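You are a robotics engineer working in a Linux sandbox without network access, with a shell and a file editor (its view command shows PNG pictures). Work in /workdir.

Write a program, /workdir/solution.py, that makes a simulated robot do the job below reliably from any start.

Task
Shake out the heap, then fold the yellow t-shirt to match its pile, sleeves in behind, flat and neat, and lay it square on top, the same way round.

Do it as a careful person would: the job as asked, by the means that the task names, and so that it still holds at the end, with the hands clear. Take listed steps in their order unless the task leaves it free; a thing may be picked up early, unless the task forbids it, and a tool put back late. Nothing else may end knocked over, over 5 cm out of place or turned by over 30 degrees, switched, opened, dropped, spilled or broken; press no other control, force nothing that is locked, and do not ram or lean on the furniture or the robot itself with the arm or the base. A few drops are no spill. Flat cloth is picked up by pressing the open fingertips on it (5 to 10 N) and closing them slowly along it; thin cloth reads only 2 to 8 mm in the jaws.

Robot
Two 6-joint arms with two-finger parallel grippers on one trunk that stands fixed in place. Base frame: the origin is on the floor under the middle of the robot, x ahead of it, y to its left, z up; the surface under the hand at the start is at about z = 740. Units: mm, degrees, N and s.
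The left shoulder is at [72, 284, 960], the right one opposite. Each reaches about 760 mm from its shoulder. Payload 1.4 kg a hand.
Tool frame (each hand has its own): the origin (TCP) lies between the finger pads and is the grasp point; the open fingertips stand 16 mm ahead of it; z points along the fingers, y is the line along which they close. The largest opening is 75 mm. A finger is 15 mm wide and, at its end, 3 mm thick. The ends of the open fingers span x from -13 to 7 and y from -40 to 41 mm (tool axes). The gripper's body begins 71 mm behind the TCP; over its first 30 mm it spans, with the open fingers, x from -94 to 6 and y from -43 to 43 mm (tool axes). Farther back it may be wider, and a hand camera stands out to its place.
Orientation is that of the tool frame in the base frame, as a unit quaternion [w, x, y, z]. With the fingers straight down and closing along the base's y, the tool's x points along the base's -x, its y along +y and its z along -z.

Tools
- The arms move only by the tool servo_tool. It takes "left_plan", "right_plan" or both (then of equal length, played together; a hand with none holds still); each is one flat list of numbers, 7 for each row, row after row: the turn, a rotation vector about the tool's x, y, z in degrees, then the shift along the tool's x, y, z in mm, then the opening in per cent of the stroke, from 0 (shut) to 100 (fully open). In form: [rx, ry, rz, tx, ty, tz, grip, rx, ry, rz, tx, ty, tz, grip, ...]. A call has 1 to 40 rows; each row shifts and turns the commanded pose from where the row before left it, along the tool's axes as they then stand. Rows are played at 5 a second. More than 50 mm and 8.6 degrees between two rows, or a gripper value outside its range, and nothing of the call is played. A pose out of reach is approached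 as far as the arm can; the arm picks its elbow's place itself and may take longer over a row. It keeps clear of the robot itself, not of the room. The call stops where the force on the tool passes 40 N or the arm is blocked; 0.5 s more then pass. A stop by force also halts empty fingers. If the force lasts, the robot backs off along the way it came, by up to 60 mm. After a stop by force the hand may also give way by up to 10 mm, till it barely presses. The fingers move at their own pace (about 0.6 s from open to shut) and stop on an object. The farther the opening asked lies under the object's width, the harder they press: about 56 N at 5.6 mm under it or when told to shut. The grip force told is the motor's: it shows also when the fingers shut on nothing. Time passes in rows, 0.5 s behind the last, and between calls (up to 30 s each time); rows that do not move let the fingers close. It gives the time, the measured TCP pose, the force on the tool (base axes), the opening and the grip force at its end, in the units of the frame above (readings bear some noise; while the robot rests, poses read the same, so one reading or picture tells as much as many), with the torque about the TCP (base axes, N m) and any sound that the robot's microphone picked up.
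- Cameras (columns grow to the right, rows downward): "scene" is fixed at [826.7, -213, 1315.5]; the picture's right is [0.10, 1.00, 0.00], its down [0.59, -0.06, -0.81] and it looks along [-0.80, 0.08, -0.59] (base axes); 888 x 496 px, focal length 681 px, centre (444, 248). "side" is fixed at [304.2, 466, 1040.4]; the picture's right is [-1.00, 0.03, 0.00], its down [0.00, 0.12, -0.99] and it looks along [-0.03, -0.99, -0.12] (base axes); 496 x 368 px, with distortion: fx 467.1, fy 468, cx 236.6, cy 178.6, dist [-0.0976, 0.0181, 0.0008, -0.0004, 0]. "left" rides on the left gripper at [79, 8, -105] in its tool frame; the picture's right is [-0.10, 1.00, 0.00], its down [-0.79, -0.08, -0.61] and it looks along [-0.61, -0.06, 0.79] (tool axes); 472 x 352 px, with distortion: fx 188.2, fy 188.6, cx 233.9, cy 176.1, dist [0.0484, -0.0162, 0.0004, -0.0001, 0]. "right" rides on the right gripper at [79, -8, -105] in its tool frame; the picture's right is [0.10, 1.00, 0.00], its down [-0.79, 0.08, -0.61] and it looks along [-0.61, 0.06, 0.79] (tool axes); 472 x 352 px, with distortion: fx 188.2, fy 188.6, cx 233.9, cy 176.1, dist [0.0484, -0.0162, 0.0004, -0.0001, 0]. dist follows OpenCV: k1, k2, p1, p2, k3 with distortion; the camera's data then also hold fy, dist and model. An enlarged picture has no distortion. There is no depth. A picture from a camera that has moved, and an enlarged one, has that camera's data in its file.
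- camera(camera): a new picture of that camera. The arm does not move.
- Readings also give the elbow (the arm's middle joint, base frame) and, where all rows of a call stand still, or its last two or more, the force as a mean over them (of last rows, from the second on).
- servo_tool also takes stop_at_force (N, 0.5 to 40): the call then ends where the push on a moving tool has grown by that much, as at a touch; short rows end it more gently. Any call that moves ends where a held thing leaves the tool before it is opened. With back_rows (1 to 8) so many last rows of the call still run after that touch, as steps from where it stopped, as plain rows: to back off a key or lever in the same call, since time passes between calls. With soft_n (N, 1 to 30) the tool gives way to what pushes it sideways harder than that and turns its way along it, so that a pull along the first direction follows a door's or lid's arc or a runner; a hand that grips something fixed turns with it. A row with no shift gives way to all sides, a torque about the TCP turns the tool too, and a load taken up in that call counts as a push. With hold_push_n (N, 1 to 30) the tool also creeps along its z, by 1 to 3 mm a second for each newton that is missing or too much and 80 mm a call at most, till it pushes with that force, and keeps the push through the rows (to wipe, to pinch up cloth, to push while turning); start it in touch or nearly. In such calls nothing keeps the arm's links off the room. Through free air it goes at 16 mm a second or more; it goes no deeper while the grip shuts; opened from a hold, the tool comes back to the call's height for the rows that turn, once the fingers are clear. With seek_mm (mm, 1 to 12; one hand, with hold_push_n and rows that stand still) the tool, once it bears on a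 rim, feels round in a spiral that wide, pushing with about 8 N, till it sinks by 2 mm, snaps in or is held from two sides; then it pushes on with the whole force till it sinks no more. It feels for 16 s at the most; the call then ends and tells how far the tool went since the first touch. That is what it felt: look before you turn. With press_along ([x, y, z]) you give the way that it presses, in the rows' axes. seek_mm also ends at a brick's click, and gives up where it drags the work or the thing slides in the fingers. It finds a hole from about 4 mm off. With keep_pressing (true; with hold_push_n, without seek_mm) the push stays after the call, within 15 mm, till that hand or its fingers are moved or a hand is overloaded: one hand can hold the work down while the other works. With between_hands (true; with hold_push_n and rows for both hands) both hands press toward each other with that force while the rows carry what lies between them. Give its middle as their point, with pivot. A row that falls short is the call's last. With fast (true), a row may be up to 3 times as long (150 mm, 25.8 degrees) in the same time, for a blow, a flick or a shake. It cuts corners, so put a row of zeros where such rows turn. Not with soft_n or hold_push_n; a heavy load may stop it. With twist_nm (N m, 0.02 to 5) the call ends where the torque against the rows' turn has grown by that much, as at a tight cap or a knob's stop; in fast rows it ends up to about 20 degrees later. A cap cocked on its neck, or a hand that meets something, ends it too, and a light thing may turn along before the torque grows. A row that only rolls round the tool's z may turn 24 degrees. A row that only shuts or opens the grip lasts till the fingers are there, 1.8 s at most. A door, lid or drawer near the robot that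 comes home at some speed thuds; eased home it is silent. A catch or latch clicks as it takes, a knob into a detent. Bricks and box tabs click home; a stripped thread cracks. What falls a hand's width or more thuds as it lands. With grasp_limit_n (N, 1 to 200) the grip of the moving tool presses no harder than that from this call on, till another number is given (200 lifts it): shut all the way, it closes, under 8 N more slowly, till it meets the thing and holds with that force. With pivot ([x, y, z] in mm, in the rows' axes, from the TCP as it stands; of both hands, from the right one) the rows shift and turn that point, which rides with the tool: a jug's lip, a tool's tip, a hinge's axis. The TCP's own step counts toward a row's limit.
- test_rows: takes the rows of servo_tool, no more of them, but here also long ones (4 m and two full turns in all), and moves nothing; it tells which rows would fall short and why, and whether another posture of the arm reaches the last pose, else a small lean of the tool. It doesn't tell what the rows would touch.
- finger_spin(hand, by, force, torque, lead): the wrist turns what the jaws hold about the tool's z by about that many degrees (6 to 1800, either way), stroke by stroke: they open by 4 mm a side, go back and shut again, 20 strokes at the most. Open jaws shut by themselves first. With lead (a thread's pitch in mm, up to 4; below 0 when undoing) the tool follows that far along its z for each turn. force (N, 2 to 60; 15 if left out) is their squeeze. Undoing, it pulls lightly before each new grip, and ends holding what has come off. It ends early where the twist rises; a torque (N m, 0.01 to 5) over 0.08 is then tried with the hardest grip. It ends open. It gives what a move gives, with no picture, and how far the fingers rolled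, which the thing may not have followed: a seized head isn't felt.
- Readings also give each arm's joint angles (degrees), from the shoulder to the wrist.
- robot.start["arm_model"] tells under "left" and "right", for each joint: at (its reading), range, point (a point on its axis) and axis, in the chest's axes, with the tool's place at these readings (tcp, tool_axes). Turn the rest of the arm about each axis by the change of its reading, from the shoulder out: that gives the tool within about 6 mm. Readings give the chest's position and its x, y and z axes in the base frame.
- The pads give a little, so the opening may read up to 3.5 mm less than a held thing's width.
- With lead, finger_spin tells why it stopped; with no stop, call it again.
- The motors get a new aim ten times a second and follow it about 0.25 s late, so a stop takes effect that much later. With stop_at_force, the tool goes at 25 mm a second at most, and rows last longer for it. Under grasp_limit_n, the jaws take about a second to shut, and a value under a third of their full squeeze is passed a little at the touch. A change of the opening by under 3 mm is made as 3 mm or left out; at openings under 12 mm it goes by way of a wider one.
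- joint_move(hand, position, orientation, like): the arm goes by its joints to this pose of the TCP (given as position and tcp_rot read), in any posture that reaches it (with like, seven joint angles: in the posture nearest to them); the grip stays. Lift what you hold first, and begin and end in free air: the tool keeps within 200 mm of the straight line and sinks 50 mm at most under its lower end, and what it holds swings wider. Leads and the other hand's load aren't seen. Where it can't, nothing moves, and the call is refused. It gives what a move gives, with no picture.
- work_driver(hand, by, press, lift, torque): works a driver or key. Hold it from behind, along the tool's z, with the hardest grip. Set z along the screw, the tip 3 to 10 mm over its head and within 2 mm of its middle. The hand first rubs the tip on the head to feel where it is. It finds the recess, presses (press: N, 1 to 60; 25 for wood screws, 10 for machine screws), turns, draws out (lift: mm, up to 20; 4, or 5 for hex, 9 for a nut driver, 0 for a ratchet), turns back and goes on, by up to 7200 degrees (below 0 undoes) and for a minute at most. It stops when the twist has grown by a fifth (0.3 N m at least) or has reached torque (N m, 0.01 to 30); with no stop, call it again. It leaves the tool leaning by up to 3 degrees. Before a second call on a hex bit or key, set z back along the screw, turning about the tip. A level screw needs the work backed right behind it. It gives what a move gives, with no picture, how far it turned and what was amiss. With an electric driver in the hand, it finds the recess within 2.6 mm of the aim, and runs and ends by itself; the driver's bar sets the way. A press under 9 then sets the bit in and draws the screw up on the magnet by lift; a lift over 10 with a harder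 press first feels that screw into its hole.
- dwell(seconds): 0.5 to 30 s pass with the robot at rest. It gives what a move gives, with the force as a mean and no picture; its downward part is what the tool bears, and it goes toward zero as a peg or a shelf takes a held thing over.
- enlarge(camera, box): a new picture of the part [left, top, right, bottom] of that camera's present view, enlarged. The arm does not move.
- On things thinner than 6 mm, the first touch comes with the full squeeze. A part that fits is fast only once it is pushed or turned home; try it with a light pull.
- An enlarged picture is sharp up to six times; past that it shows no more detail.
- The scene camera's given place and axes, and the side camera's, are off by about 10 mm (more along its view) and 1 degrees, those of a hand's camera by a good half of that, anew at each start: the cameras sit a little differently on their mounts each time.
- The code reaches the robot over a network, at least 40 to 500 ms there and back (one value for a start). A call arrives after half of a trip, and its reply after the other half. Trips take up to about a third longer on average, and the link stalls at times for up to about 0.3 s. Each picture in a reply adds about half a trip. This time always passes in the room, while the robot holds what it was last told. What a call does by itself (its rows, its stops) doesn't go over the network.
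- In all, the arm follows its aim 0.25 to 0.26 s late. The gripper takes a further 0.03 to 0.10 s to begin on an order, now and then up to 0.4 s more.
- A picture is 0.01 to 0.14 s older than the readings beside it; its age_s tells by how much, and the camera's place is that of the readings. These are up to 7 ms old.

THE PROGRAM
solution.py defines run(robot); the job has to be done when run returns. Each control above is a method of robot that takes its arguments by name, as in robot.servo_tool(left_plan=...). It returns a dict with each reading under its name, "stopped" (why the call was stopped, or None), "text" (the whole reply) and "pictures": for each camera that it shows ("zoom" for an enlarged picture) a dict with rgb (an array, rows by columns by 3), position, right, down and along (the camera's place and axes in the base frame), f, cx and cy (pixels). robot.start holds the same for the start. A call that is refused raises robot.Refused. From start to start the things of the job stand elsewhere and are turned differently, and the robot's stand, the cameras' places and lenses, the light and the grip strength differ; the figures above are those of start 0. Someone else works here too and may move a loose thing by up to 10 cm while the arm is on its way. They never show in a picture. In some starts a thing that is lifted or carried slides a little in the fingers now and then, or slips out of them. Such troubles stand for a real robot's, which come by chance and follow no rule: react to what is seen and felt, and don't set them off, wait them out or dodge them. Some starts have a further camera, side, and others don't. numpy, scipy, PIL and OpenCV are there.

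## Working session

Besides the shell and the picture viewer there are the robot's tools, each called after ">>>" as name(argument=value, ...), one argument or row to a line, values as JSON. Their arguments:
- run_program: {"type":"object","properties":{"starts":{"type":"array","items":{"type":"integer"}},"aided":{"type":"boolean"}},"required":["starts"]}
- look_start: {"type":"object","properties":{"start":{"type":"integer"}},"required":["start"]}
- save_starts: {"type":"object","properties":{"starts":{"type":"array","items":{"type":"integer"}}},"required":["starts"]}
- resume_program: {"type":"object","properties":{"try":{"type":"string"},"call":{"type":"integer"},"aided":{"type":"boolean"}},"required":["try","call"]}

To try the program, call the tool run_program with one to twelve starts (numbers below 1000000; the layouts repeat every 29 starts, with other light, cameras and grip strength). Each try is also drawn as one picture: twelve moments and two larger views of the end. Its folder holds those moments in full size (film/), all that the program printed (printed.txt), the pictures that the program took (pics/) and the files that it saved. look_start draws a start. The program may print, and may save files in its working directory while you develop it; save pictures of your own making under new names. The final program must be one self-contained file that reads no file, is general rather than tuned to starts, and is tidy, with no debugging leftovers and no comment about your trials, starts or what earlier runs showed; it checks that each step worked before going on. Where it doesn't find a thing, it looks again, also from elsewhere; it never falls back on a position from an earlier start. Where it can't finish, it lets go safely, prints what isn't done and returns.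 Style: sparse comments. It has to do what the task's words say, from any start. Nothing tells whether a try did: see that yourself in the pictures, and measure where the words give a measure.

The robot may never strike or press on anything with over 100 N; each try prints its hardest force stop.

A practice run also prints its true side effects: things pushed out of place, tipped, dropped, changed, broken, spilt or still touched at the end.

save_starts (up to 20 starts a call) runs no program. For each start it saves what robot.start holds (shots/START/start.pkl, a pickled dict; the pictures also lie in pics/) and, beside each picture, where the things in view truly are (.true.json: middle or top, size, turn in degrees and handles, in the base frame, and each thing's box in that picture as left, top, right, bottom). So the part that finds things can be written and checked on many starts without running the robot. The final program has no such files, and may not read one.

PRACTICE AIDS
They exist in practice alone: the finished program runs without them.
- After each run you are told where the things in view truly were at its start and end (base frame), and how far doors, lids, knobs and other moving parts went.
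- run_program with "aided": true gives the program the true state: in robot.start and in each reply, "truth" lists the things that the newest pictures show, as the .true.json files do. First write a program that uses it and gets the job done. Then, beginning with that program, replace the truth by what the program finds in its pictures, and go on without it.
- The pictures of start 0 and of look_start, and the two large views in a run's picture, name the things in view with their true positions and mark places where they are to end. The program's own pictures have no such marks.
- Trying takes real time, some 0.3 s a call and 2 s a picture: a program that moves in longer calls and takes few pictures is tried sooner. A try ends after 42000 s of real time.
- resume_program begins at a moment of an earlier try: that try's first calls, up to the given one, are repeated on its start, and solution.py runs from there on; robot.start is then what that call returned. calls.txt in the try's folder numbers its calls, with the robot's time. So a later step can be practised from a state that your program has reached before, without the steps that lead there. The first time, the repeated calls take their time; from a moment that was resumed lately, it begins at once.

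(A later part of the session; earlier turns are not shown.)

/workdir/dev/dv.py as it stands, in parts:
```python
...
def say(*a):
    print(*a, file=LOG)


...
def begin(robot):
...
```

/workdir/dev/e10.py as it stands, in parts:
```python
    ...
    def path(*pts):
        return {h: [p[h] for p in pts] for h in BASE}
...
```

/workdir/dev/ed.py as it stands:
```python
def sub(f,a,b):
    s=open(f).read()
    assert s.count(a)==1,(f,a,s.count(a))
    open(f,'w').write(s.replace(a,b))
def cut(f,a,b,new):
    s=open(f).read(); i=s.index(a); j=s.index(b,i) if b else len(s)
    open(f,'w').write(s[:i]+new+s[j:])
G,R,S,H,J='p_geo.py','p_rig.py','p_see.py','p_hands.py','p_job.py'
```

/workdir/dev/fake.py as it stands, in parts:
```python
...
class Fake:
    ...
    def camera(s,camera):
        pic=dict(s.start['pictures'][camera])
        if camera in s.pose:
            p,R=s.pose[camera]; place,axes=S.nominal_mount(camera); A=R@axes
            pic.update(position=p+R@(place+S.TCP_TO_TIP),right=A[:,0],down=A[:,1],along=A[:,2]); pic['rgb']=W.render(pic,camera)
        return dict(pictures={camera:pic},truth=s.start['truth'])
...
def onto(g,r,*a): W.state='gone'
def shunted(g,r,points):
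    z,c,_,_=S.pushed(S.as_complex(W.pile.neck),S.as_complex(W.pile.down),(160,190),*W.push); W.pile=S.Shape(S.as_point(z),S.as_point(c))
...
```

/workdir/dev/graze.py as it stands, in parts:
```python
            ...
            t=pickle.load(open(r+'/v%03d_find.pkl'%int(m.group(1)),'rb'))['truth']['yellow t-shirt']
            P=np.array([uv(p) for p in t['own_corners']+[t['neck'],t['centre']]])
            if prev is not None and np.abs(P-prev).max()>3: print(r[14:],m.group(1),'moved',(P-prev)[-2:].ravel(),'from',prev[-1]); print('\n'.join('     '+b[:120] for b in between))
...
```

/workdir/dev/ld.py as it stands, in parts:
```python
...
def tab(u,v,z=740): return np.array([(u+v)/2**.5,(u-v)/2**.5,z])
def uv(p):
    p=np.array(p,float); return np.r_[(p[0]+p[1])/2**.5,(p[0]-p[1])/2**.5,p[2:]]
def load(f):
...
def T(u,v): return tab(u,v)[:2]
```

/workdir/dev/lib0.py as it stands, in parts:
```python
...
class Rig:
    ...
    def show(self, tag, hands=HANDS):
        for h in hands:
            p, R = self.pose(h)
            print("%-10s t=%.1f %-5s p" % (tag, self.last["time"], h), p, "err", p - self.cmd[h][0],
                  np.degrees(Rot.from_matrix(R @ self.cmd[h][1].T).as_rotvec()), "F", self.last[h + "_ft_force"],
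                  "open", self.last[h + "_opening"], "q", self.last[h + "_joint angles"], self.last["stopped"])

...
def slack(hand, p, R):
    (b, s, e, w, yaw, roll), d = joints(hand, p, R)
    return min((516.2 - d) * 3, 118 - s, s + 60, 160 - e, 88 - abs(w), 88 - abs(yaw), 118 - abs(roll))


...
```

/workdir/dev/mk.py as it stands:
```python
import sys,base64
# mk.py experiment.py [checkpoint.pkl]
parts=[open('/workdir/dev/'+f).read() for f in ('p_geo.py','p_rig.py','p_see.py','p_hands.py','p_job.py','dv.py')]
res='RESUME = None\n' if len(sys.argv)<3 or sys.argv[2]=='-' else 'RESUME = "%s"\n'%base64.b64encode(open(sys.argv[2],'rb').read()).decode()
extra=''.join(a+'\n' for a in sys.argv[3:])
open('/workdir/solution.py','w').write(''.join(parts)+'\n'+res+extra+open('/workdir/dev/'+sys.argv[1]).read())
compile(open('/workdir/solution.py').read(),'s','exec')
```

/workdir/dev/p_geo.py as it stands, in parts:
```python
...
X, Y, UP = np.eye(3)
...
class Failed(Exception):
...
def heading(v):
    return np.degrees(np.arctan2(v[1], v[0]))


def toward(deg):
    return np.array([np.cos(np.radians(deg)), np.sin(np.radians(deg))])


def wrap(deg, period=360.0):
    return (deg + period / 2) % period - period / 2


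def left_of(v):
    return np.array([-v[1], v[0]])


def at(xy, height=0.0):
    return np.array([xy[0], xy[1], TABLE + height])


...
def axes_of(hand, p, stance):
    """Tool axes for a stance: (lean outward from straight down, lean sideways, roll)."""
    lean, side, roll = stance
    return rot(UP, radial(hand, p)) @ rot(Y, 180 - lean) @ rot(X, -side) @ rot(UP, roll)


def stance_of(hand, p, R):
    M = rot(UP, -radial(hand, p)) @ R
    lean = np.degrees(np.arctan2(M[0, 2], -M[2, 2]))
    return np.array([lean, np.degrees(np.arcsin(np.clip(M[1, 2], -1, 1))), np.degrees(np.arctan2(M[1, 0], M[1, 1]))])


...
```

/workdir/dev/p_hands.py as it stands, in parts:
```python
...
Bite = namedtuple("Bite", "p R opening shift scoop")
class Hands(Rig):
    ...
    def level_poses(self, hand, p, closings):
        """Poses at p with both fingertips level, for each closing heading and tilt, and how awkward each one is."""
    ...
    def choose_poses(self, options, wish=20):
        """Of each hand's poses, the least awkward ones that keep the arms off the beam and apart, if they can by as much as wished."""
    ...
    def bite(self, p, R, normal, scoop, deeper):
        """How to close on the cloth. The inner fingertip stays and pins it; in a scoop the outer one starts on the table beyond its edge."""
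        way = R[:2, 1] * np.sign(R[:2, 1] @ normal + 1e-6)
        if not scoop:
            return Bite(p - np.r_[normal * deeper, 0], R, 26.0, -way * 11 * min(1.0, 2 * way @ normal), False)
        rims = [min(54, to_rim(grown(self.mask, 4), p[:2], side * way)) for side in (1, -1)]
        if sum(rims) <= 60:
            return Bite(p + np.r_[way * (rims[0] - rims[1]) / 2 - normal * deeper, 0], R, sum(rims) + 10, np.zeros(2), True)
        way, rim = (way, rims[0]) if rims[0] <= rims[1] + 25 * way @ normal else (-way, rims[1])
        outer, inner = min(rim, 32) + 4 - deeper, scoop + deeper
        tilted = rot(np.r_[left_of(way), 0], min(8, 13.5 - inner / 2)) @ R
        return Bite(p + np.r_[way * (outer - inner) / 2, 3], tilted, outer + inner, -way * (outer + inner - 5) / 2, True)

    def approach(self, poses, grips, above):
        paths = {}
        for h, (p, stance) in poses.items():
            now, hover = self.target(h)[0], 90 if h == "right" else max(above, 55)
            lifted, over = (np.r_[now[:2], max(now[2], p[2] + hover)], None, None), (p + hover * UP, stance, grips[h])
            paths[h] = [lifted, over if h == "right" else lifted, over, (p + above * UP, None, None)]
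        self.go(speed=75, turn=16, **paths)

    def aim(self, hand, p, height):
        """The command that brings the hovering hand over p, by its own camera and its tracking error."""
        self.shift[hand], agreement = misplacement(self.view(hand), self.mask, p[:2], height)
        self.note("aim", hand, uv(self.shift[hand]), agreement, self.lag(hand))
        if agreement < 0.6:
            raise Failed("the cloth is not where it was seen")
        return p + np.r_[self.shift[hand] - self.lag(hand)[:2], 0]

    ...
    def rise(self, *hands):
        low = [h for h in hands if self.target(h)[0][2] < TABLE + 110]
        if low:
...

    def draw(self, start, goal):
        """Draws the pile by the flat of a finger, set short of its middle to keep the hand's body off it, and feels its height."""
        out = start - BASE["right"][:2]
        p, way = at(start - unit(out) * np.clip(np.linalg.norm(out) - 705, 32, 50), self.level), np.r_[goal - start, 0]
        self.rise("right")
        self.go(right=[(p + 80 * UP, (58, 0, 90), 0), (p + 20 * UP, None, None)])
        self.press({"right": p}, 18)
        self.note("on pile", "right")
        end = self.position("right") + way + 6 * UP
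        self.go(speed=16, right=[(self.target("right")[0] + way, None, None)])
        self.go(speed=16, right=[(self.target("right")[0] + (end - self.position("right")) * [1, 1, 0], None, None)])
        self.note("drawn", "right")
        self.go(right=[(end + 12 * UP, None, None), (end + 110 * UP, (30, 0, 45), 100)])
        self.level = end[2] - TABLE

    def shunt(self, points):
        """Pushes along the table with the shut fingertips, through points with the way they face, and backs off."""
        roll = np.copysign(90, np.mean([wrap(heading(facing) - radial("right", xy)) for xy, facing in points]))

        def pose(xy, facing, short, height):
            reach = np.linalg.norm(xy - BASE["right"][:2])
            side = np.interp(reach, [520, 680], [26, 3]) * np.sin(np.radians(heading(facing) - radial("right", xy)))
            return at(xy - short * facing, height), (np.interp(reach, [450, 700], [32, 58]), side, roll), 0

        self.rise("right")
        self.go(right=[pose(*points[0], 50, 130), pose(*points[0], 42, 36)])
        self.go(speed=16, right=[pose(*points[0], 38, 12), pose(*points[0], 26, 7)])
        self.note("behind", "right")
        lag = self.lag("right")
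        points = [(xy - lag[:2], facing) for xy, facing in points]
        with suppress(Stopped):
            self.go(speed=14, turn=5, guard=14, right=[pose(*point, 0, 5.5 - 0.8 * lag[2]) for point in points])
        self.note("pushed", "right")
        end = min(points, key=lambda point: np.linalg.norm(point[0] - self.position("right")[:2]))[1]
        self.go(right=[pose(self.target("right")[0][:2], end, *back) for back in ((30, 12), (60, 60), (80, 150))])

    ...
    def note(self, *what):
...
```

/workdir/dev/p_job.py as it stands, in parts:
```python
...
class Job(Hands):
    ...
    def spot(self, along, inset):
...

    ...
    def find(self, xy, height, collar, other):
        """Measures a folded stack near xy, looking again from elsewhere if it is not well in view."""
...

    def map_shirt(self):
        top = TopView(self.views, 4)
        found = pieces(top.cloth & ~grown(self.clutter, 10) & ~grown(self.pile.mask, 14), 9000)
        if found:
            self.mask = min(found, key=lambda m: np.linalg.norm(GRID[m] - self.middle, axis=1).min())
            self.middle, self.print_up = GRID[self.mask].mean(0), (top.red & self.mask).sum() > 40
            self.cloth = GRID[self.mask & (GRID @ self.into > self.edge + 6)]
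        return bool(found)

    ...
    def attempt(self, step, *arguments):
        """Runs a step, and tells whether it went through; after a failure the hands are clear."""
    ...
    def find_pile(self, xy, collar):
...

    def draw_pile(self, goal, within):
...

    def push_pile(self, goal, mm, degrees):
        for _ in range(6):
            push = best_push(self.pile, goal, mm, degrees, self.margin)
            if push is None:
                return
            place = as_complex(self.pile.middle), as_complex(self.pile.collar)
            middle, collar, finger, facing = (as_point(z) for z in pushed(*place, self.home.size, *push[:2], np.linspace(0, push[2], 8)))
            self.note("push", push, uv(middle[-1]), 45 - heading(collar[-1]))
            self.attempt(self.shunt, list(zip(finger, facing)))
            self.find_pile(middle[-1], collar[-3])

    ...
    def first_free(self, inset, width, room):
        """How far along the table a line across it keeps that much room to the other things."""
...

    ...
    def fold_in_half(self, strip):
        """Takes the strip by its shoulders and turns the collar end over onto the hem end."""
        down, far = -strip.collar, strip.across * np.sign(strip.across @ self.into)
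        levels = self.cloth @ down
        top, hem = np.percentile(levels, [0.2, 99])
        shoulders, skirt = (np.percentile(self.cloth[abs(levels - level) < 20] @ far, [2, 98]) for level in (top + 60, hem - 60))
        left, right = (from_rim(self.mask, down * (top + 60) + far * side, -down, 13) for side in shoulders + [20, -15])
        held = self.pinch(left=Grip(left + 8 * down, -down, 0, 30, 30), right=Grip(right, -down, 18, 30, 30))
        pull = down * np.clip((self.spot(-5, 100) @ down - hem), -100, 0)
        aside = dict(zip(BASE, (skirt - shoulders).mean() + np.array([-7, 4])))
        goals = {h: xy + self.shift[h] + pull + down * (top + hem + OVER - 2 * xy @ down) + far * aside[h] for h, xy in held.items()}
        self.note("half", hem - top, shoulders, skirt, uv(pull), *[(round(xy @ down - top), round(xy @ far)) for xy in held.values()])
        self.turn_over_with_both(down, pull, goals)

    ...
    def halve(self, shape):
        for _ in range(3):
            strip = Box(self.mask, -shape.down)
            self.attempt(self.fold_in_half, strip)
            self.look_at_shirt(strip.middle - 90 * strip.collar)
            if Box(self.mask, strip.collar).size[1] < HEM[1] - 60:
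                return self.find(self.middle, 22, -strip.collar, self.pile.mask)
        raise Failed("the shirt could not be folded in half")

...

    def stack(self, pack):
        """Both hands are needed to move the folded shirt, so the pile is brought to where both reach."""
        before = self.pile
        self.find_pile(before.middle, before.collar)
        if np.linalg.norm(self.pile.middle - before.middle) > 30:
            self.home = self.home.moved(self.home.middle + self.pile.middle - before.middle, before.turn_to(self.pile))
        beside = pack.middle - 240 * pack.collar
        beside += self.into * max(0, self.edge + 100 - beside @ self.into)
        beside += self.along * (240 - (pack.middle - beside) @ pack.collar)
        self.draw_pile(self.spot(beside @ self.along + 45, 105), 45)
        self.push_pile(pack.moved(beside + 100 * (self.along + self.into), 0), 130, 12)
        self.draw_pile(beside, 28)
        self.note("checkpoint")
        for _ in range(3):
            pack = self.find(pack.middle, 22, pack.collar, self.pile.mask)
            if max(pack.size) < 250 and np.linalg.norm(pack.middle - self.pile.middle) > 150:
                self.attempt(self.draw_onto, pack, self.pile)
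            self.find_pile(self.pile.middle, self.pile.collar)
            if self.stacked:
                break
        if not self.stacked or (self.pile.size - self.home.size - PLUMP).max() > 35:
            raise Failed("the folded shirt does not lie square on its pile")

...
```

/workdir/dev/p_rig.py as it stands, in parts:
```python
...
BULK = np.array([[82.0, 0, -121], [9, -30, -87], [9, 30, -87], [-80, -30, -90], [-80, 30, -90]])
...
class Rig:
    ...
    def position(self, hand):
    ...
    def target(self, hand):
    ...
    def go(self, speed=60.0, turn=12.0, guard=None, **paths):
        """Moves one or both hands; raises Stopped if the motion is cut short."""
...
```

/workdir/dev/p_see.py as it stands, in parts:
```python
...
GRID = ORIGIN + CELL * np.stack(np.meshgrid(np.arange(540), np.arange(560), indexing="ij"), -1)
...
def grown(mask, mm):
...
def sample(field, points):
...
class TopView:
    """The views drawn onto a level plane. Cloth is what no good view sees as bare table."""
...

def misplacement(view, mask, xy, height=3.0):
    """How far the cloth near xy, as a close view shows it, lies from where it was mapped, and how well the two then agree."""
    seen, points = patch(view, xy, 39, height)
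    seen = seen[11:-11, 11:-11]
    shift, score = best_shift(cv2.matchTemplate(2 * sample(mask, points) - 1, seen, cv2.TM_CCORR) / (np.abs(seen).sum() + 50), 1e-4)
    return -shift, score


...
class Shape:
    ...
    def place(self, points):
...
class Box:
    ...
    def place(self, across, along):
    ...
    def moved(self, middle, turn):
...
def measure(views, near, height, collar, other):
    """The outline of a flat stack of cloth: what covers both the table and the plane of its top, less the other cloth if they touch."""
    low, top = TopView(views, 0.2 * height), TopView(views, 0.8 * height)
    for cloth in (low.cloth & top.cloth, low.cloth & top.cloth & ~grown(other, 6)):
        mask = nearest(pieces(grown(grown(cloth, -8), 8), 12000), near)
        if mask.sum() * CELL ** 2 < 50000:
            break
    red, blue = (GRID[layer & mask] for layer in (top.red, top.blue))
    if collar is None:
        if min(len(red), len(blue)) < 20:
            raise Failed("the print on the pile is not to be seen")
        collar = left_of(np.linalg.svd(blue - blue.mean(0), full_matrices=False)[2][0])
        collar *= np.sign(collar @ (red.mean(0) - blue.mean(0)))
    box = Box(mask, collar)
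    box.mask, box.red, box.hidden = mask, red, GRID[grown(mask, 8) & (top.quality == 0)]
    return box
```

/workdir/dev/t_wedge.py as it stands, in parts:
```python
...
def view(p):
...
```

```bash
cd /workdir/dev && python3 - <<'E'
import glob,re,collections
S=collections.defaultdict(list)
for r in sorted(glob.glob('/workdir/runs/077_*')):
    L=open(r+'/log.txt').read().split('\n')
    for i,l in enumerate(L):
        if l.startswith('pressed') and 'open 7' not in l:
            nxt=next(m for m in L[i:] if re.match(r'\s+(held at|half|stretch|FAILED)|== ',m))
            kind='onto' if 'held at [' in nxt else 'edge' if 'held at' in nxt else nxt.split()[0]
            h=l.split()[3]
            got=next(m for m in L[i:] if m.startswith('pinched') and m.split()[3]==h)
            S[kind,h].append('%.0f/%.0f'%(float(re.search(r'open ([\d.]+)',l).group(1)),float(re.search(r'open ([\d.]+)',got).group(1))))
for k,v in S.items(): print(k,*v)
E
grep -c " fit " ../runs/077_*/log.txt | tr '\n' ' '; ls ../runs/077_start77/c*.pkl | tail -8 | tr '\n' ' '; grep -n "" ../runs/077_start77/calls.txt | sed -n '295,312p' | cut -c1-120; ls e6*.py e7*.py 2>/dev/null; cat e62.py
```

```text
('stretch', 'l') 26/2 26/3 26/2 26/2 26/3 26/3 26/4 26/3 26/2 26/3 26/4 26/2 26/2 26/3 26/2 26/2 26/4 26/2 26/2 26/3 26/3 26/3 26/2 26/2 26/0 26/4 26/3 26/2 26/2 26/2 26/0 26/3 26/2 26/3
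('stretch', 'r') 26/2 26/3 34/2 26/3 26/3 34/2 26/2 34/3 26/4 26/3 35/2 26/2 26/2 37/2 26/2 26/2 34/2 26/4 34/2 26/2 26/3 36/2 26/3 33/2 26/2 26/3 33/2 26/2 34/2 26/2 26/4 34/2
('edge', 'r') 35/2 37/2 36/4 37/1 37/2 37/3 37/3 35/2 37/2 39/2 38/2 34/2 38/2 38/2 35/3 36/2 37/3 36/2 34/3 38/2 36/2 37/2 38/2 37/2 36/2 35/2 37/2 38/2 39/2 37/2 37/2 33/2 37/2 40/2 36/3 36/2 36/2 36/2 35/3 36/3 37/2 36/2 37/2 36/2 37/2 36/2 37/2 36/2 38/2
('half', 'l') 26/2 26/2 26/2 26/2 26/3 26/2 26/2 26/2 26/2 26/2 26/2 26/0 26/2
('half', 'r') 34/0 34/4 37/3 41/3 38/2 41/3 38/2 40/3 39/2 38/0 38/5 54/3 40/2 54/2
('onto', 'l') 40/2 40/6 37/8 37/9 39/8 38/8 39/8 39/4 40/4 39/8 38/7
('onto', 'r') 38/4 36/7 38/5 35/4 36/8 37/8 38/4 36/7 36/4 38/5 38/7
../runs/077_start51/log.txt:3 ../runs/077_start52/log.txt:3 ../runs/077_start53/log.txt:3 ../runs/077_start54/log.txt:3 ../runs/077_start56/log.txt:3 ../runs/077_start58/log.txt:3 ../runs/077_start59/log.txt:3 ../runs/077_start74/log.txt:3 ../runs/077_start75/log.txt:3 ../runs/077_start77/log.txt:3 ../runs/077_start78/log.txt:3 ../runs/077_start79/log.txt:3 ../runs/077_start77/c177.pkl ../runs/077_start77/c189.pkl ../runs/077_start77/c203.pkl ../runs/077_start77/c217.pkl ../runs/077_start77/c233.pkl ../runs/077_start77/c291.pkl ../runs/077_start77/c309.pkl ../runs/077_start77/c357.pkl 295:295 382.7 s camera
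296:296 386.4 s servo_tool
297:297 386.5 s camera
298:298 386.6 s camera
299:299 388.3 s servo_tool
300:300 389.7 s servo_tool
301:301 391.0 s servo_tool
302:302 395.3 s servo_tool
303:303 395.3 s camera
304:304 397.0 s servo_tool
305:305 398.8 s servo_tool
306:306 400.8 s servo_tool
307:307 400.9 s camera
308:308 402.2 s servo_tool
309:309 402.3 s camera
310:310 405.2 s servo_tool
311:311 406.4 s servo_tool
312:312 413.8 s servo_tool
e60.py
e61.py
e62.py
e63.py
e64.py
e65.py
e66.py
e67.py
e68.py
e69.py
e70.py

PITCH, PEAK, SPEED, SCOOP = 20, 85, 20, None


def run(robot):
    global PITCH, PEAK, SPEED, SCOOP
    g, _ = begin(robot)
    n = g.robot.number
    PEAK, SPEED = [(85, 20), (100, 20), (70, 20), (85, 35)][n % 4]
    SCOOP = {5: 0, 2: 11, 10: 0, 21: 11, 6: 0, 4: 11, 7: 11, 1: 0}.get(n)
    say("variant", SCOOP, PEAK, SPEED)
    try:
        g.learn_bench()
        g.make_room()
        g.stack(g.fold())
    except Failed as failure:
        say("GAVE UP", failure)
        g.release()
    say("END", g.robot.t, "home", uv(g.home.middle), "pile", uv(g.pile.middle), g.home.turn_to(g.pile))
```

```bash
cd /workdir/dev && python3 - <<'E'
from ld import *
for p,st in [(tab(195,508,752),(33,25,90)),(tab(209,470,750),(33,20,90)),(tab(195,508,752),(25,15,90)),(tab(195,508,752),(20,26,90))]:
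    R=axes_of('right',p,st); print(st,[uv(p+R@b).round() for b in np.vstack([BULK,[[0,-45,-87],[0,45,-87]]])], slack('right',p,R))
E
grep -h -A1 " push \[ *1  *[0-9]" ../runs/07[67]_*/log.txt | grep behind | cut -c1-130
```

```text
(33, 25, 90) [array([144., 444., 873.]), array([121., 491., 805.]), array([162., 520., 838.]), array([ 90., 570., 776.]), array([131., 598., 808.]), array([108., 492., 794.]), array([170., 535., 843.])] 40.952185639335596
(33, 20, 90) [array([160., 401., 869.]), array([136., 453., 805.]), array([180., 478., 837.]), array([108., 534., 782.]), array([151., 559., 814.]), array([123., 455., 794.]), array([188., 493., 843.])] 35.34545048059256
(25, 15, 90) [array([174., 435., 877.]), array([135., 483., 818.]), array([179., 514., 843.]), array([ 92., 559., 799.]), array([137., 590., 825.]), array([119., 483., 809.]), array([186., 529., 847.])] 38.60289094096646
(20, 26, 90) [array([166., 463., 888.]), array([132., 501., 819.]), array([178., 533., 839.]), array([ 95., 574., 785.]), array([142., 607., 805.]), array([117., 500., 810.]), array([186., 548., 841.])] 44.05166752626742
behind   #217 t=345.4 r uv [216. 394. 748.] err [-2.  1.  2.] F [-1. -1.  2.] open 0.0 st [ 32.   6. -90.]
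behind   #236 t=370.9 r uv [221. 465. 750.] err [-1.  2.  3.] F [-1. -0.  1.] open 0.0 st [33. 20. 90.]
behind   #229 t=339.8 r uv [218. 490. 749.] err [-3. -0.  2.] F [-1.  0.  0.] open 0.0 st [ 35.  14. -90.]
behind   #487 t=643.9 r uv [277. 362. 750.] err [-1. -3.  3.] F [-1. -0.  0.] open 0.0 st [ 36.  -6. -90.]
behind   #530 t=727.1 r uv [288. 454. 752.] err [-0. -4.  5.] F [-1.  0.  0.] open 0.0 st [ 40.  -3. -90.]
behind   #256 t=377.6 r uv [197. 357. 750.] err [-2. -1.  3.] F [-1. -0.  0.] open 0.0 st [ 32.   4. -90.]
behind   #229 t=303.6 r uv [239. 386. 750.] err [-1.  1.  3.] F [-1. -1.  1.] open 0.0 st [ 32.   7. -90.]
behind   #240 t=337.6 r uv [215. 413. 750.] err [-2. -0.  3.] F [-1. -0.  1.] open 0.0 st [ 32.  13. -90.]
behind   #216 t=274.9 r uv [276. 354. 749.] err [-1. -0.  2.] F [-1. -0.  0.] open 0.0 st [ 35.  -8. -90.]
behind   #255 t=352.5 r uv [219. 361. 748.] err [-3. -0.  1.] F [-2.  0.  0.] open 0.0 st [ 32.   2. -90.]
behind   #212 t=261.9 r uv [187. 414. 748.] err [-2.  2.  2.] F [-1. -1.  0.] open 0.0 st [ 32.  12. -90.]
behind   #256 t=327.7 r uv [217. 468. 750.] err [-3.  4.  3.] F [-1. -1.  1.] open 0.0 st [ 33.  16. -90.]
behind   #222 t=287.0 r uv [216. 399. 748.] err [-1.  4.  1.] F [-1.  0.  1.] open 0.0 st [ 32.   8. -90.]
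behind   #253 t=338.1 r uv [219. 471. 749.] err [-1.  1.  2.] F [-0. -0. -1.] open 0.0 st [33. 23. 90.]
behind   #242 t=302.2 r uv [234. 399. 749.] err [-1.  3.  2.] F [-1. -0.  1.] open 0.0 st [ 32.   8. -90.]
behind   #226 t=325.2 r uv [241. 401. 749.] err [-1.  2.  2.] F [-0. -1.  0.] open 0.0 st [ 33.   4. -90.]
behind   #244 t=383.6 r uv [207. 501. 752.] err [-2.  1.  5.] F [-1.  0. -0.] open 0.0 st [33. 25. 90.]
behind   #243 t=309.9 r uv [202. 478. 749.] err [-3.  3.  2.] F [-1. -1.  0.] open 0.0 st [ 32.  19. -90.]
behind   #264 t=427.7 r uv [224. 411. 748.] err [-1.  3.  1.] F [-1. -1.  0.] open 0.0 st [ 32.   3. -90.]
behind   #299 t=494.2 r uv [262. 330. 749.] err [1. 3. 2.] F [-2. -0.  0.] open 0.0 st [ 32. -22. -90.]
behind   #229 t=310.4 r uv [169. 400. 746.] err [-4.  2. -1.] F [-1. -1.  1.] open 0.0 st [ 32.   9. -90.]
behind   #256 t=380.7 r uv [216. 482. 746.] err [-2.  1. -1.] F [-1.  1.  0.] open 0.0 st [ 34.  17. -90.]
behind   #223 t=324.3 r uv [274. 356. 748.] err [-0.  0.  1.] F [-1. -0.  0.] open 0.0 st [ 35.  -5. -90.]
behind   #49 t=66.2 r uv [255. 689. 752.] err [-2.  1.  5.] F [-1. -1. -1.] open 0.0 st [50. 10. 90.]
behind   #252 t=311.7 r uv [232. 456. 749.] err [-1.  2.  2.] F [-1. -0.  1.] open 0.0 st [ 34.  11. -90.]
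behind   #225 t=277.1 r uv [242. 428. 750.] err [0. 2. 3.] F [-1. -0.  2.] open 0.0 st [ 34.   5. -90.]
behind   #49 t=67.9 r uv [216. 643. 752.] err [-2.  2.  6.] F [-1. -1.  1.] open 0.0 st [44. 13. 90.]
behind   #260 t=344.7 r uv [234. 430. 750.] err [-0.  3.  3.] F [-1. -0.  1.] open 0.0 st [ 34.   4. -90.]
```

```bash
cd /workdir/runs; for d in 077_*; do echo -n "$d calls $(wc -l < $d/calls.txt) test_rows $(grep -c test_rows $d/calls.txt) lastn $(grep -o '#[0-9]*' $d/log.txt | tail -1) lastpic $(ls $d/pics | tail -1); "; grep " lane " $d/log.txt | tr -s ' ' | tr '\n' ' '; echo; done; awk '{d=$2-p; p=$2; if(d>14) print}' 077_start54/calls.txt | tr '\n' ';'
```

```text
077_start51 calls 336 test_rows 3 lastn #332 lastpic 372_right.png;  lane [-63. 525.] 387.0 397.99  lane [-66. 526.] 396.69 368.6  lane [-73. 535.] 443.09 276.17 
077_start52 calls 303 test_rows 3 lastn #299 lastpic 339_right.png;  lane [-68. 547.] 387.0 425.0  lane [-68. 529.] 387.0 389.14  lane [-68. 539.] 455.0 272.99 
077_start53 calls 319 test_rows 10 lastn #315 lastpic 357_right.png;  lane [-36. 548.] 387.0 425.0  lane [-66. 557.] 428.71 281.55 
077_start54 calls 363 test_rows 15 lastn #359 lastpic 405_right.png;  lane [-47. 549.] 387.0 410.49  lane [-47. 549.] 387.0 406.26  lane [-62. 553.] 443.8 263.88 
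077_start56 calls 304 test_rows 3 lastn #300 lastpic 338_right.png;  lane [-67. 548.] 387.0 425.0  lane [-67. 530.] 387.0 391.28  lane [-76. 586.] 436.94 277.13 
077_start58 calls 326 test_rows 3 lastn #322 lastpic 366_right.png;  lane [-73. 545.] 387.0 425.0  lane [-73. 545.] 387.0 425.0  lane [-93. 537.] 455.0 283.67 
077_start59 calls 306 test_rows 2 lastn #302 lastpic 342_right.png;  lane [-21. 530.] 387.0 410.49  lane [-21. 543.] 433.73 272.26 
077_start74 calls 342 test_rows 3 lastn #338 lastpic 381_right.png;  lane [-69. 548.] 387.0 425.0  lane [-69. 530.] 387.0 403.34  lane [-79. 591.] 415.0 279.15 
077_start75 calls 284 test_rows 2 lastn #280 lastpic 318_right.png;  lane [-69. 545.] 387.0 425.0  lane [-79. 537.] 455.0 273.18 
077_start77 calls 370 test_rows 11 lastn #366 lastpic 408_right.png;  lane [-50. 548.] 387.0 410.31  lane [-65. 549.] 387.0 385.73  lane [-90. 593.] 434.26 266.33 
077_start78 calls 278 test_rows 2 lastn #274 lastpic 310_right.png;  lane [-68. 548.] 387.0 425.0  lane [-68. 545.] 449.31 278.95 
077_start79 calls 346 test_rows 3 lastn #342 lastpic 384_right.png;  lane [-70. 548.] 387.0 425.0  lane [-70. 530.] 387.0 401.49  lane [-95. 595.] 415.0 266.2 
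44 77.1 s servo_tool;245 397.8 s servo_tool;
```

```bash
cd /workdir/dev && mkdir -p old/c18 && cp p_*.py old/c18/ && python3 - <<'E'
from ed import *
sub(S,'''    if collar is None:
        if min(len(red), len(blue)) < 20:
            raise Failed("the print on the pile is not to be seen")
        collar = left_of(np.linalg.svd(blue - blue.mean(0), full_matrices=False)[2][0])
        collar *= np.sign(collar @ (red.mean(0) - blue.mean(0)))
''','''    if min(len(red), len(blue)) > 20 and np.linalg.norm(blue.std(0)) > 22:
        upward = left_of(np.linalg.svd(blue - blue.mean(0), full_matrices=False)[2][0])
        collar = upward * np.sign(upward @ (red.mean(0) - blue.mean(0) if collar is None else collar))
    elif collar is None:
        raise Failed("the print on the pile is not to be seen")
''')
sub(S,'''def misplacement(view, mask, xy, height=3.0):''','''def misplacement(view, mask, other, xy, height):''')
sub(S,'''    seen = seen[11:-11, 11:-11]
''','''    seen = (seen * sample(~grown(other, 16), points))[11:-11, 11:-11]
''')
sub(H,'misplacement(self.view(hand), self.mask, p[:2], height)','misplacement(self.view(hand), self.mask, self.pile.mask, p[:2], height)')
sub(H,'''        if not scoop:
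            return Bite(p - np.r_[normal * deeper, 0], R, 26.0, -way * 11 * min(1.0, 2 * way @ normal), False)
''','''        plain = Bite(p - np.r_[normal * deeper, 0], R, 26.0, -way * 11 * min(1.0, 2 * way @ normal), False)
        if not scoop:
            return plain
''')
sub(H,'''        outer, inner = min(rim, 32) + 4 - deeper, scoop + deeper
''','''        if rim > 33:
            return plain
        outer, inner = rim + 4 - deeper, scoop + deeper
''')
sub(H,'''            return at(xy - short * facing, height), (np.interp(reach, [450, 700], [32, 58]), side, roll), 0''','''            return at(xy - short * facing, height), (np.interp(reach, [450, 700], [32, 58]), np.clip(side, -most, most), roll), 0''')
sub(H,'''    def shunt(self, points):
        """Pushes along the table with the shut fingertips, through points with the way they face, and backs off."""''','''    def shunt(self, points, most):
        """Pushes with the shut fingertips through points with the way they face, leaning sideways by most degrees, and backs off."""''')
sub(J,'self.attempt(self.shunt, list(zip(finger, facing)))','self.attempt(self.shunt, list(zip(finger, facing)), 26 if self.stacked else 13)')
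sub(J,'self.find_pile(middle[-1], collar[-3])','self.find_pile(middle[-1], collar[-4])')
sub(J,'self.spot(-5, 100) @ down','self.spot(max(-5, self.first_free(20, 200, 30) + 80), 100) @ down')
sub(J,'''        beside = pack.middle - 240 * pack.collar
        beside += self.into * max(0, self.edge + 100 - beside @ self.into)
        beside += self.along * (240 - (pack.middle - beside) @ pack.collar)
        self.draw_pile(self.spot(beside @ self.along + 45, 105), 45)
        self.push_pile(pack.moved(beside + 100 * (self.along + self.into), 0), 130, 12)
        self.draw_pile(beside, 28)
        self.note("checkpoint")
        for _ in range(3):
            pack = self.find(pack.middle, 22, pack.collar, self.pile.mask)
''','''        self.draw_pile(self.spot(self.beside(pack) @ self.along + 45, 105), 45)
        self.push_pile(pack.moved(self.beside(pack) + 100 * (self.along + self.into), 0), 130, 12)
        for _ in range(3):
            pack = self.find_pack(pack.middle, pack.collar)
            self.draw_pile(self.beside(pack), 28)
            self.note("checkpoint")
            pack = self.find_pack(pack.middle, pack.collar)
''')
sub(J,'''    def stack(self, pack):''','''    def beside(self, pack):
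        xy = pack.middle - 240 * pack.collar
        xy += self.into * max(0, self.edge + 100 - xy @ self.into)
        return xy + self.along * (240 - (pack.middle - xy) @ pack.collar)

    def stack(self, pack):''')
sub(J,'return self.find(self.middle, 22, -strip.collar, self.pile.mask)','return self.find_pack(self.middle, -strip.collar)')
sub(J,'''    def map_shirt(self):''','''    def find_pack(self, xy, collar):
        return self.find(xy, 22, collar, self.pile.mask)

    def map_shirt(self):''')
E
cat > orient.py <<'E'
from ld import *
import re
for r in sorted(glob.glob('/workdir/runs/07[67]_*')):
    L=open(r+'/log.txt').read().split('\n'); k=max([i for i,l in enumerate(L) if 'held at [' in l],default=None)
    if k is None: continue
    out=[]
    for i,l in enumerate(L):
        m=re.match(r'== find #(\d+)',l)
        if m and i>k and 'box' in L[i+1]:
            d=load(r+'/v%03d_find.pkl'%int(m.group(1))); B=[float(x) for x in re.findall(r'-?[\d.]+',L[i+1])]
            c=d['pile']['yaw']+90
            b=measure(d['views'],T(*B[:2]),68,toward(c+65),np.zeros(GRID.shape[:2],bool)); out.append(round(wrap(heading(b.collar)-c)))
    print(r[14:],out,end='; ')
E
python3 orient.py
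```

```text
076_start30 [2, 3, 3, 79]; 076_start33 [89, 96, 7, 6]; 076_start34 [-2, -3, -4]; 076_start36 [-1, -1, -1, 0]; 076_start40 [-7, -6, 88]; 076_start41 [-2, -6, 0, -2, -4]; 076_start43 [-6, 89, 90]; 076_start46 [-13, 79, -13, 77, -8]; 076_start47 [-6, -6, -6, -6, -7]; 076_start55 [2, 2, -4, -5]; 076_start57 [-5, -5, -6]; 077_start51 [-4, -4, -4, -6, 82, 81]; 077_start52 [-1, -4, 86]; 077_start53 [1, 1, 2, 3]; 077_start56 [-1, 0, 86]; 077_start58 [-1, -1, 85, 2]; 077_start59 [1, -1, 89]; 077_start74 [0, -3, -1, 87]; 077_start75 [0, 89, 92]; 077_start77 [2, 92, 86, 86, 89, 88, 84, -3]; 077_start78 [0, 2]; 077_start79 [-1, 1, -1]; 
```

```bash
cd /workdir/dev && cat > orient.py <<'E'
from ld import *
import re
for r in sorted(glob.glob('/workdir/runs/0[67][67]_*')):
    if not os.path.exists(r+'/log.txt'): continue
    L=open(r+'/log.txt').read().split('\n'); k=max([i for i,l in enumerate(L) if 'held at [' in l],default=None)
    if k is None: continue
    out=[]
    for i,l in enumerate(L):
        m=re.match(r'== find #(\d+)',l)
        if m and i<k and 'box' in L[i+1]:
            B=[float(x) for x in re.findall(r'-?[\d.]+',L[i+1])]
            if B[0]<200: continue
            d=load(r+'/v%03d_find.pkl'%int(m.group(1))); c=d['pile']['yaw']+90
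            top=TopView(d['views'],32); near=np.linalg.norm(GRID-T(*B[:2]),axis=-1)<90
            red,blue=GRID[top.red&near&top.cloth],GRID[top.blue&near&top.cloth]
            up=left_of(np.linalg.svd(blue-blue.mean(0),full_matrices=False)[2][0]); up*=np.sign(up@toward(c))
            out.append('%d,%d,s%.0f,e%.0f,d%.0f'%(len(red),len(blue),np.linalg.norm(blue.std(0)),wrap(heading(up)-c),up@(red.mean(0)-blue.mean(0))))
    print(r[14:],*out)
E
python3 orient.py
```

```text
066_start1 154,69,s31,e-2,d13 168,88,s31,e-3,d13 196,120,s32,e-3,d14 178,89,s31,e-7,d13 170,69,s30,e-7,d13 169,79,s31,e-7,d13 209,122,s33,e-7,d13
066_start11 163,79,s31,e-4,d13 163,80,s32,e-4,d13 200,121,s32,e-3,d14 187,91,s33,e-5,d14 213,127,s33,e-6,d14
066_start12 189,109,s32,e-4,d13 194,110,s32,e-4,d14 211,139,s32,e-4,d14 204,132,s33,e-4,d13 190,96,s33,e-4,d14 217,137,s33,e-6,d14
066_start17 171,94,s31,e-3,d13 187,56,s46,e-2,d13 214,144,s33,e-4,d14 202,109,s33,e-7,d14 218,135,s33,e-6,d14
066_start28 150,67,s31,e-4,d13 154,70,s31,e-4,d12 198,120,s32,e-4,d14 179,75,s32,e-7,d14 152,60,s30,e-2,d12 211,126,s33,e-7,d14
066_start4 175,75,s31,e-1,d13 180,85,s32,e-1,d14 205,122,s32,e-2,d14 195,115,s32,e-2,d13 173,86,s31,e-7,d13 173,82,s31,e-6,d13 158,76,s30,e-7,d13 204,127,s32,e-6,d13
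066_start5 157,85,s31,e-2,d13 159,81,s31,e-3,d13 191,110,s32,e-3,d14 171,81,s31,e-7,d13 156,69,s31,e-7,d13 160,68,s31,e-7,d13 151,60,s30,e-7,d13 148,61,s31,e-8,d13 195,108,s32,e-6,d14
067_start29 144,52,s30,e-5,d13 157,63,s31,e-4,d13 191,114,s32,e-3,d14 170,69,s32,e-7,d13 178,66,s32,e-7,d13 209,117,s33,e-6,d14
067_start31 159,80,s31,e-4,d13 164,84,s32,e-2,d14 165,86,s31,e-2,d14 184,110,s32,e-3,d14 175,76,s32,e-7,d14 179,69,s32,e-8,d14 196,114,s33,e-7,d14
067_start32 138,59,s31,e-2,d13 160,76,s31,e-3,d13 179,107,s32,e-3,d14 158,70,s31,e-7,d13 149,71,s31,e-6,d13 148,64,s31,e-7,d13 184,110,s32,e-6,d13
067_start35 164,80,s32,e-5,d13 184,95,s32,e-4,d14 210,129,s32,e-3,d15 193,89,s32,e-6,d14 180,78,s31,e-5,d15 220,127,s33,e-6,d14
067_start37 150,79,s31,e-2,d13 148,78,s31,e-2,d13 200,125,s32,e-2,d14 188,116,s32,e-3,d13 177,92,s31,e-6,d13 164,78,s31,e-7,d14 179,99,s31,e-6,d13 207,135,s32,e-6,d14
067_start38 144,69,s30,e-3,d13 155,90,s31,e-3,d13 192,119,s31,e-4,d14 180,94,s31,e-7,d14 200,119,s32,e-6,d13
067_start39 169,88,s31,e-3,d14 170,88,s31,e-3,d13 173,88,s31,e-2,d13 196,112,s32,e-3,d14 167,79,s31,e-6,d13 165,61,s31,e-7,d13 163,71,s31,e-6,d13 200,113,s33,e-6,d14
067_start42 160,81,s30,e-2,d13 175,94,s31,e-2,d14 200,119,s32,e-2,d14 177,93,s31,e-7,d13 164,82,s30,e-7,d13 176,84,s32,e-7,d14 207,124,s33,e-6,d14
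067_start44 177,87,s31,e0,d13 186,91,s32,e-0,d14 201,118,s33,e-1,d14 172,90,s31,e-6,d13 160,76,s30,e-6,d14 210,135,s33,e-5,d14
067_start45 143,60,s29,e3,d13 169,79,s31,e1,d15 195,118,s33,e-2,d13 200,129,s32,e-2,d14 191,107,s31,e-2,d14 165,80,s30,e-7,d13 161,70,s31,e-7,d13 163,64,s30,e-8,d13 155,67,s30,e-8,d14 200,117,s32,e-7,d13
067_start48 171,89,s31,e-1,d13 169,86,s31,e-3,d13 166,93,s31,e-2,d13 197,122,s32,e-2,d14 174,99,s31,e-6,d13 173,87,s31,e-7,d13 161,88,s31,e-6,d13 204,120,s32,e-6,d13
067_start50 171,95,s31,e-2,d13 167,88,s30,e-2,d13 163,88,s30,e-2,d13 201,122,s32,e-3,d14 170,87,s31,e-7,d13 163,87,s31,e-7,d13 199,122,s32,e-6,d13
076_start30 151,70,s31,e-2,d13 170,86,s30,e-2,d13 196,122,s32,e-3,d14 179,85,s32,e-7,d14 168,78,s31,e-6,d13 171,82,s31,e-7,d13 180,87,s32,e-7,d14 173,73,s32,e-8,d14 209,115,s33,e-6,d14
076_start33 161,51,s30,e-1,d14 166,66,s32,e-1,d13 193,111,s32,e-1,d14 167,74,s31,e-7,d13 155,60,s30,e-7,d13 146,53,s29,e-7,d14 146,59,s29,e-8,d13 198,109,s32,e-7,d14
076_start34 159,64,s31,e-3,d13 159,56,s31,e-3,d13 189,99,s32,e-3,d14 161,59,s31,e-7,d13 159,63,s31,e-6,d13 149,46,s30,e-7,d13 193,97,s32,e-6,d14
076_start36 137,66,s30,e-2,d13 165,78,s30,e-4,d13 197,111,s31,e-4,d14 184,88,s31,e-6,d13 207,113,s32,e-5,d13
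076_start40 148,66,s32,e-4,d13 134,55,s32,e-5,d12 195,118,s33,e-3,d14 186,103,s33,e-5,d14 197,122,s33,e-6,d14
076_start41 172,89,s31,e-3,d13 183,93,s30,e-3,d14 200,119,s32,e-3,d13 175,80,s32,e-5,d14 173,65,s33,e-2,d11 176,61,s31,e-6,d14 212,116,s33,e-7,d14
076_start43 151,59,s31,e-2,d13 159,64,s31,e-2,d13 186,105,s32,e-2,d13 166,68,s31,e-6,d14 198,110,s32,e-6,d13
076_start46 146,81,s31,e-3,d12 156,68,s29,e-5,d11 198,121,s32,e-5,d13 188,93,s32,e-8,d14 211,119,s33,e-7,d13
076_start47 158,90,s32,e-3,d12 179,108,s32,e-4,d13 204,125,s32,e-5,d14 186,88,s32,e-7,d13 211,123,s33,e-7,d13
076_start55 154,67,s31,e-1,d13 174,85,s31,e-0,d13 202,118,s32,e-2,d13 180,92,s32,e-5,d13 166,83,s30,e-5,d13 207,118,s32,e-5,d13
076_start57 173,72,s31,e-3,d14 166,81,s31,e-5,d13 200,123,s32,e-4,d14 186,96,s32,e-7,d14 176,72,s30,e-4,d12 169,78,s32,e-8,d13 207,119,s33,e-7,d14
077_start51 182,87,s32,e1,d14 194,98,s32,e0,d13 209,115,s33,e-0,d14 175,88,s32,e-5,d14 176,77,s31,e-6,d13 207,130,s33,e-4,d14
077_start52 172,86,s30,e-2,d13 167,84,s31,e-3,d13 199,120,s32,e-3,d13 182,92,s32,e-7,d13 183,85,s31,e-8,d13 211,126,s32,e-6,d14
077_start53 185,108,s32,e-2,d13 180,99,s32,e-3,d13 202,128,s32,e-3,d14 189,102,s32,e-7,d13 196,90,s32,e-7,d14 194,87,s32,e-7,d14 183,85,s32,e-7,d14 189,88,s33,e-8,d14 216,123,s33,e-6,d14
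077_start56 175,85,s32,e-1,d14 177,85,s32,e-1,d14 197,113,s32,e-2,d14 171,71,s32,e-7,d13 175,64,s33,e-7,d14 203,117,s33,e-7,d14
077_start58 164,79,s32,e-3,d13 176,91,s32,e-3,d14 207,125,s32,e-4,d14 199,122,s32,e-4,d14 191,91,s33,e-7,d14 208,129,s33,e-7,d14
077_start59 178,93,s31,e-2,d13 179,91,s31,e-2,d14 214,137,s32,e-3,d14 201,108,s33,e-7,d14 207,99,s34,e-8,d14 209,92,s33,e-8,d14 204,88,s34,e-9,d14 220,131,s33,e-6,d14
077_start74 172,77,s32,e-1,d13 172,89,s32,e-0,d14 195,113,s32,e-2,d13 178,83,s31,e-7,d13 176,79,s31,e-8,d13 178,86,s31,e-8,d14 174,64,s32,e-8,d14 205,122,s33,e-7,d13
077_start75 177,89,s31,e-4,d13 177,89,s30,e-4,d13 200,115,s32,e-5,d13 191,86,s32,e-7,d13 185,84,s32,e-7,d13 208,112,s33,e-7,d13
077_start77 171,84,s32,e-1,d13 176,82,s31,e-2,d14 173,88,s31,e-2,d14 195,115,s32,e-2,d14 178,87,s32,e-6,d14 171,85,s31,e-6,d13 181,84,s32,e-7,d13 177,76,s31,e-7,d14 197,120,s32,e-6,d14
077_start78 162,90,s31,e-3,d13 164,89,s31,e-3,d13 183,111,s32,e-2,d13 182,109,s32,e-3,d14 167,82,s31,e-7,d13 167,83,s31,e-7,d13 193,114,s32,e-6,d14
077_start79 177,101,s31,e-2,d13 166,79,s31,e-2,d13 164,84,s30,e-2,d13 197,117,s32,e-3,d13 183,90,s31,e-8,d13 179,90,s32,e-7,d13 178,84,s32,e-8,d13 177,82,s32,e-7,d13 176,75,s32,e-8,d13 206,115,s33,e-6,d13
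```

```bash
cd /workdir/dev && python3 - <<'E'
from ed import *
sub(S,'''    if min(len(red), len(blue)) > 20 and np.linalg.norm(blue.std(0)) > 22:
        upward = left_of(np.linalg.svd(blue - blue.mean(0), full_matrices=False)[2][0])
        collar = upward * np.sign(upward @ (red.mean(0) - blue.mean(0) if collar is None else collar))
    elif collar is None:
        raise Failed("the print on the pile is not to be seen")
''','''    if collar is None:
        if min(len(red), len(blue)) < 20:
            raise Failed("the print on the pile is not to be seen")
        collar = left_of(np.linalg.svd(blue - blue.mean(0), full_matrices=False)[2][0])
        collar *= np.sign(collar @ (red.mean(0) - blue.mean(0)))
''')
sub(H,'''        self.rise("right")
        self.go(right=[pose(*points[0], 50, 130), pose(*points[0], 42, 36)])''','''        self.reached = 0
        self.rise("right")
        self.go(right=[pose(*points[0], 50, 130), pose(*points[0], 42, 36)])''')
sub(H,'''        end = min(points, key=lambda point: np.linalg.norm(point[0] - self.position("right")[:2]))[1]
        self.go(right=[pose(self.target("right")[0][:2], end, *back) for back in ((30, 12), (60, 60), (80, 150))])''','''        self.reached = np.argmin([np.linalg.norm(xy - self.position("right")[:2]) for xy, _ in points])
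        self.go(right=[pose(self.target("right")[0][:2], points[self.reached][1], *back) for back in ((30, 12), (60, 60), (80, 150))])''')
sub(J,'self.find_pile(middle[-1], collar[-4])','self.find_pile(middle[self.reached], collar[round(0.75 * self.reached)])')
E
sed -i 's/def shunted(g,r,points):/def shunted(g,r,points,most):/' fake.py
cat > e71.py <<'E'


def report(g, tag):
    t, p = g.robot.shirt, g.robot.piles
    k = toward(p["yaw"] + 90); M = np.array([left_of(k), k])
    loc = lambda q: (np.array(q)[..., :2] - p["centre"][:2]) @ M.T
    C = loc(t["corners"]); C = C[np.argsort(np.arctan2(C[:, 1], C[:, 0]))]
    say("REPORT", tag, "pile", uv(p["centre"][:2]), "corners", C.ravel(), "mid", loc(t["centre"]), "neck", loc(t["neck"]), "own", loc(t["own_corners"]).ravel(), "top", t["top_z"] - 781)


def nudge(g, xy, way, travel, height, width):
    chosen = g.choose_poses({"right": (lambda p, R, closing, roll, cost: (p, R, cost + (wrap(closing - heading(way) - 90, 180) / 10) ** 2))(*g.level_poses("right", at(xy - 25 * way, height), heading(way) + np.arange(0, 360, 7.5)))})
    p, R = chosen["right"]
    st = lambda q: stance_of("right", q, R)
    g.approach({"right": (p, st(p))}, {"right": width}, 0)
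    lag = g.lag("right")
    show(g, "beside")
    end = p + np.r_[way * (25 + travel), 0] - lag
    g.go(speed=8, right=[(p - lag, None, None), (end, st(end), None), (None, None, None)])
    show(g, "nudged")
    g.robot.camera(camera="right"); g.robot.camera(camera="scene")
    g.go(speed=20, right=[(p - lag, st(p), None), (p + 90 * UP, None, None)])


def run(robot):
    g, _ = begin(robot)
    report(g, "before")
    box = g.pile
    nudge(g, box.place(SIGN * box.size[0] / 2, 0), -SIGN * box.across, TRAVEL, HEIGHT, 100)
    g.find_pile(box.middle, box.collar)
    report(g, "after")
E
python3 mk.py e71.py ../runs/077_start77/c309.pkl SIGN=1 TRAVEL=24 HEIGHT=46 && echo ok
```

```text
ok
```

>>> resume_program(
  try="077_start77",
  call=309,
  aided=true,
)

```text
start 77: the program ran to its end; ended at 413 s after 9 calls; force stops 0; side effects: tee pile was pushed out of place; picture: runs/078_start77/film.png
truly, at the start (base frame, mm): yellow t-shirt middle [365.0, -349.0, 773.0], its own corners (two of the hem, then the upper outer ends) [[290.0, -295.0, 750.0], [330.0, -369.0, 741.0], [375.0, -452.0, 745.0], [397.0, -259.0, 741.0]], the middle of its top edge [453.0, -380.0, 745.0], 21% lying open; door middle [440.0, 440.0, 999.0], turned to 0.0 degrees (shut 0.0, open 100.0); steel pot middle [163.0, -573.0, 768.0], turned 135.0 degrees; door lever middle [644.0, 236.0, 1021.0], turned to -0.0 degrees (shut 0.0, open 40.0)
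truly, at the end (base frame, mm): yellow t-shirt middle [588.0, -154.0, 791.0], its own corners (two of the hem, then the upper outer ends) [[578.0, -240.0, 789.0], [535.0, -213.0, 791.0], [550.0, -182.0, 788.0], [566.0, -158.0, 785.0]], the middle of its top edge [553.0, -229.0, 787.0], 30% lying open; door middle [440.0, 440.0, 999.0], turned to 0.0 degrees (shut 0.0, open 100.0); folded yellow t-shirt middle [569.0, -148.0, 770.0], turned 149.0 degrees; folded yellow t-shirt middle [580.0, -147.0, 750.0], turned 147.0 degrees; door lever middle [644.0, 236.0, 1021.0], turned to -0.0 degrees (shut 0.0, open 40.0)
truly, parts that move: door turns from 0 (shut) to 100 (open) degrees: 0 at the start, 0 to 0 on the way, 0 at the end; door lever turns from 0 (shut) to 40 (open) degrees: -0 at the start, -0 to -0 on the way, -0 at the end
```

```bash
cd /workdir/dev; cat ../runs/078_start77/log.txt | cut -c1-220; ls ../runs/078_start77/pics; python3 - <<'E'
import cv2,numpy as np,glob
fs=sorted(glob.glob('/workdir/runs/078_start77/pics/*.png'))
ims=[cv2.resize(cv2.imread(f),(708,528)) if 'scene' not in f else cv2.resize(cv2.imread(f)[60:390,445:888],(708,528)) for f in fs][-4:]
cv2.imwrite('/workdir/v/a.jpg',np.vstack([np.hstack(ims[:2]),np.hstack(ims[2:4])]))
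E
```

```text
REPORT before pile [305. 523.] corners [-76. -72. 109. -91. 103.  96. -43. 107.] mid [22. -6.] neck [34. 74.] own [53. 74.  5. 73.  2. 39.  3. 11.] top 38.0
beside   #310 t=404.6 r uv [353. 659. 795.] err [7. 2. 3.] F [-1.  0.  1.] open 74.9 st [ 44. -25.  25.]
nudged   #311 t=406.9 r uv [324. 615. 789.] err [-1.  7.  0.] F [1. 2. 1.] open 74.7 st [ 42. -27.  27.]
== find #318 t=413 real 1513 top 816.0 open 0.3 (298, 507, 166) (306, 514, 168)
    box [300. 518.] theta 163 [194. 190.] fill 0.94
REPORT after pile [298. 507.] corners [-79. -69. 107. -88. 105.  95. -43. 107.] mid [19. -5.] neck [28. 78.] own [55. 74.  4. 73.  1. 39.  3. 10.] top 35.0
349_right.json
349_right.png
352_right.json
352_right.png
353_scene.json
353_scene.png
356_right.json
356_right.png
358_right.json
358_right.png
```

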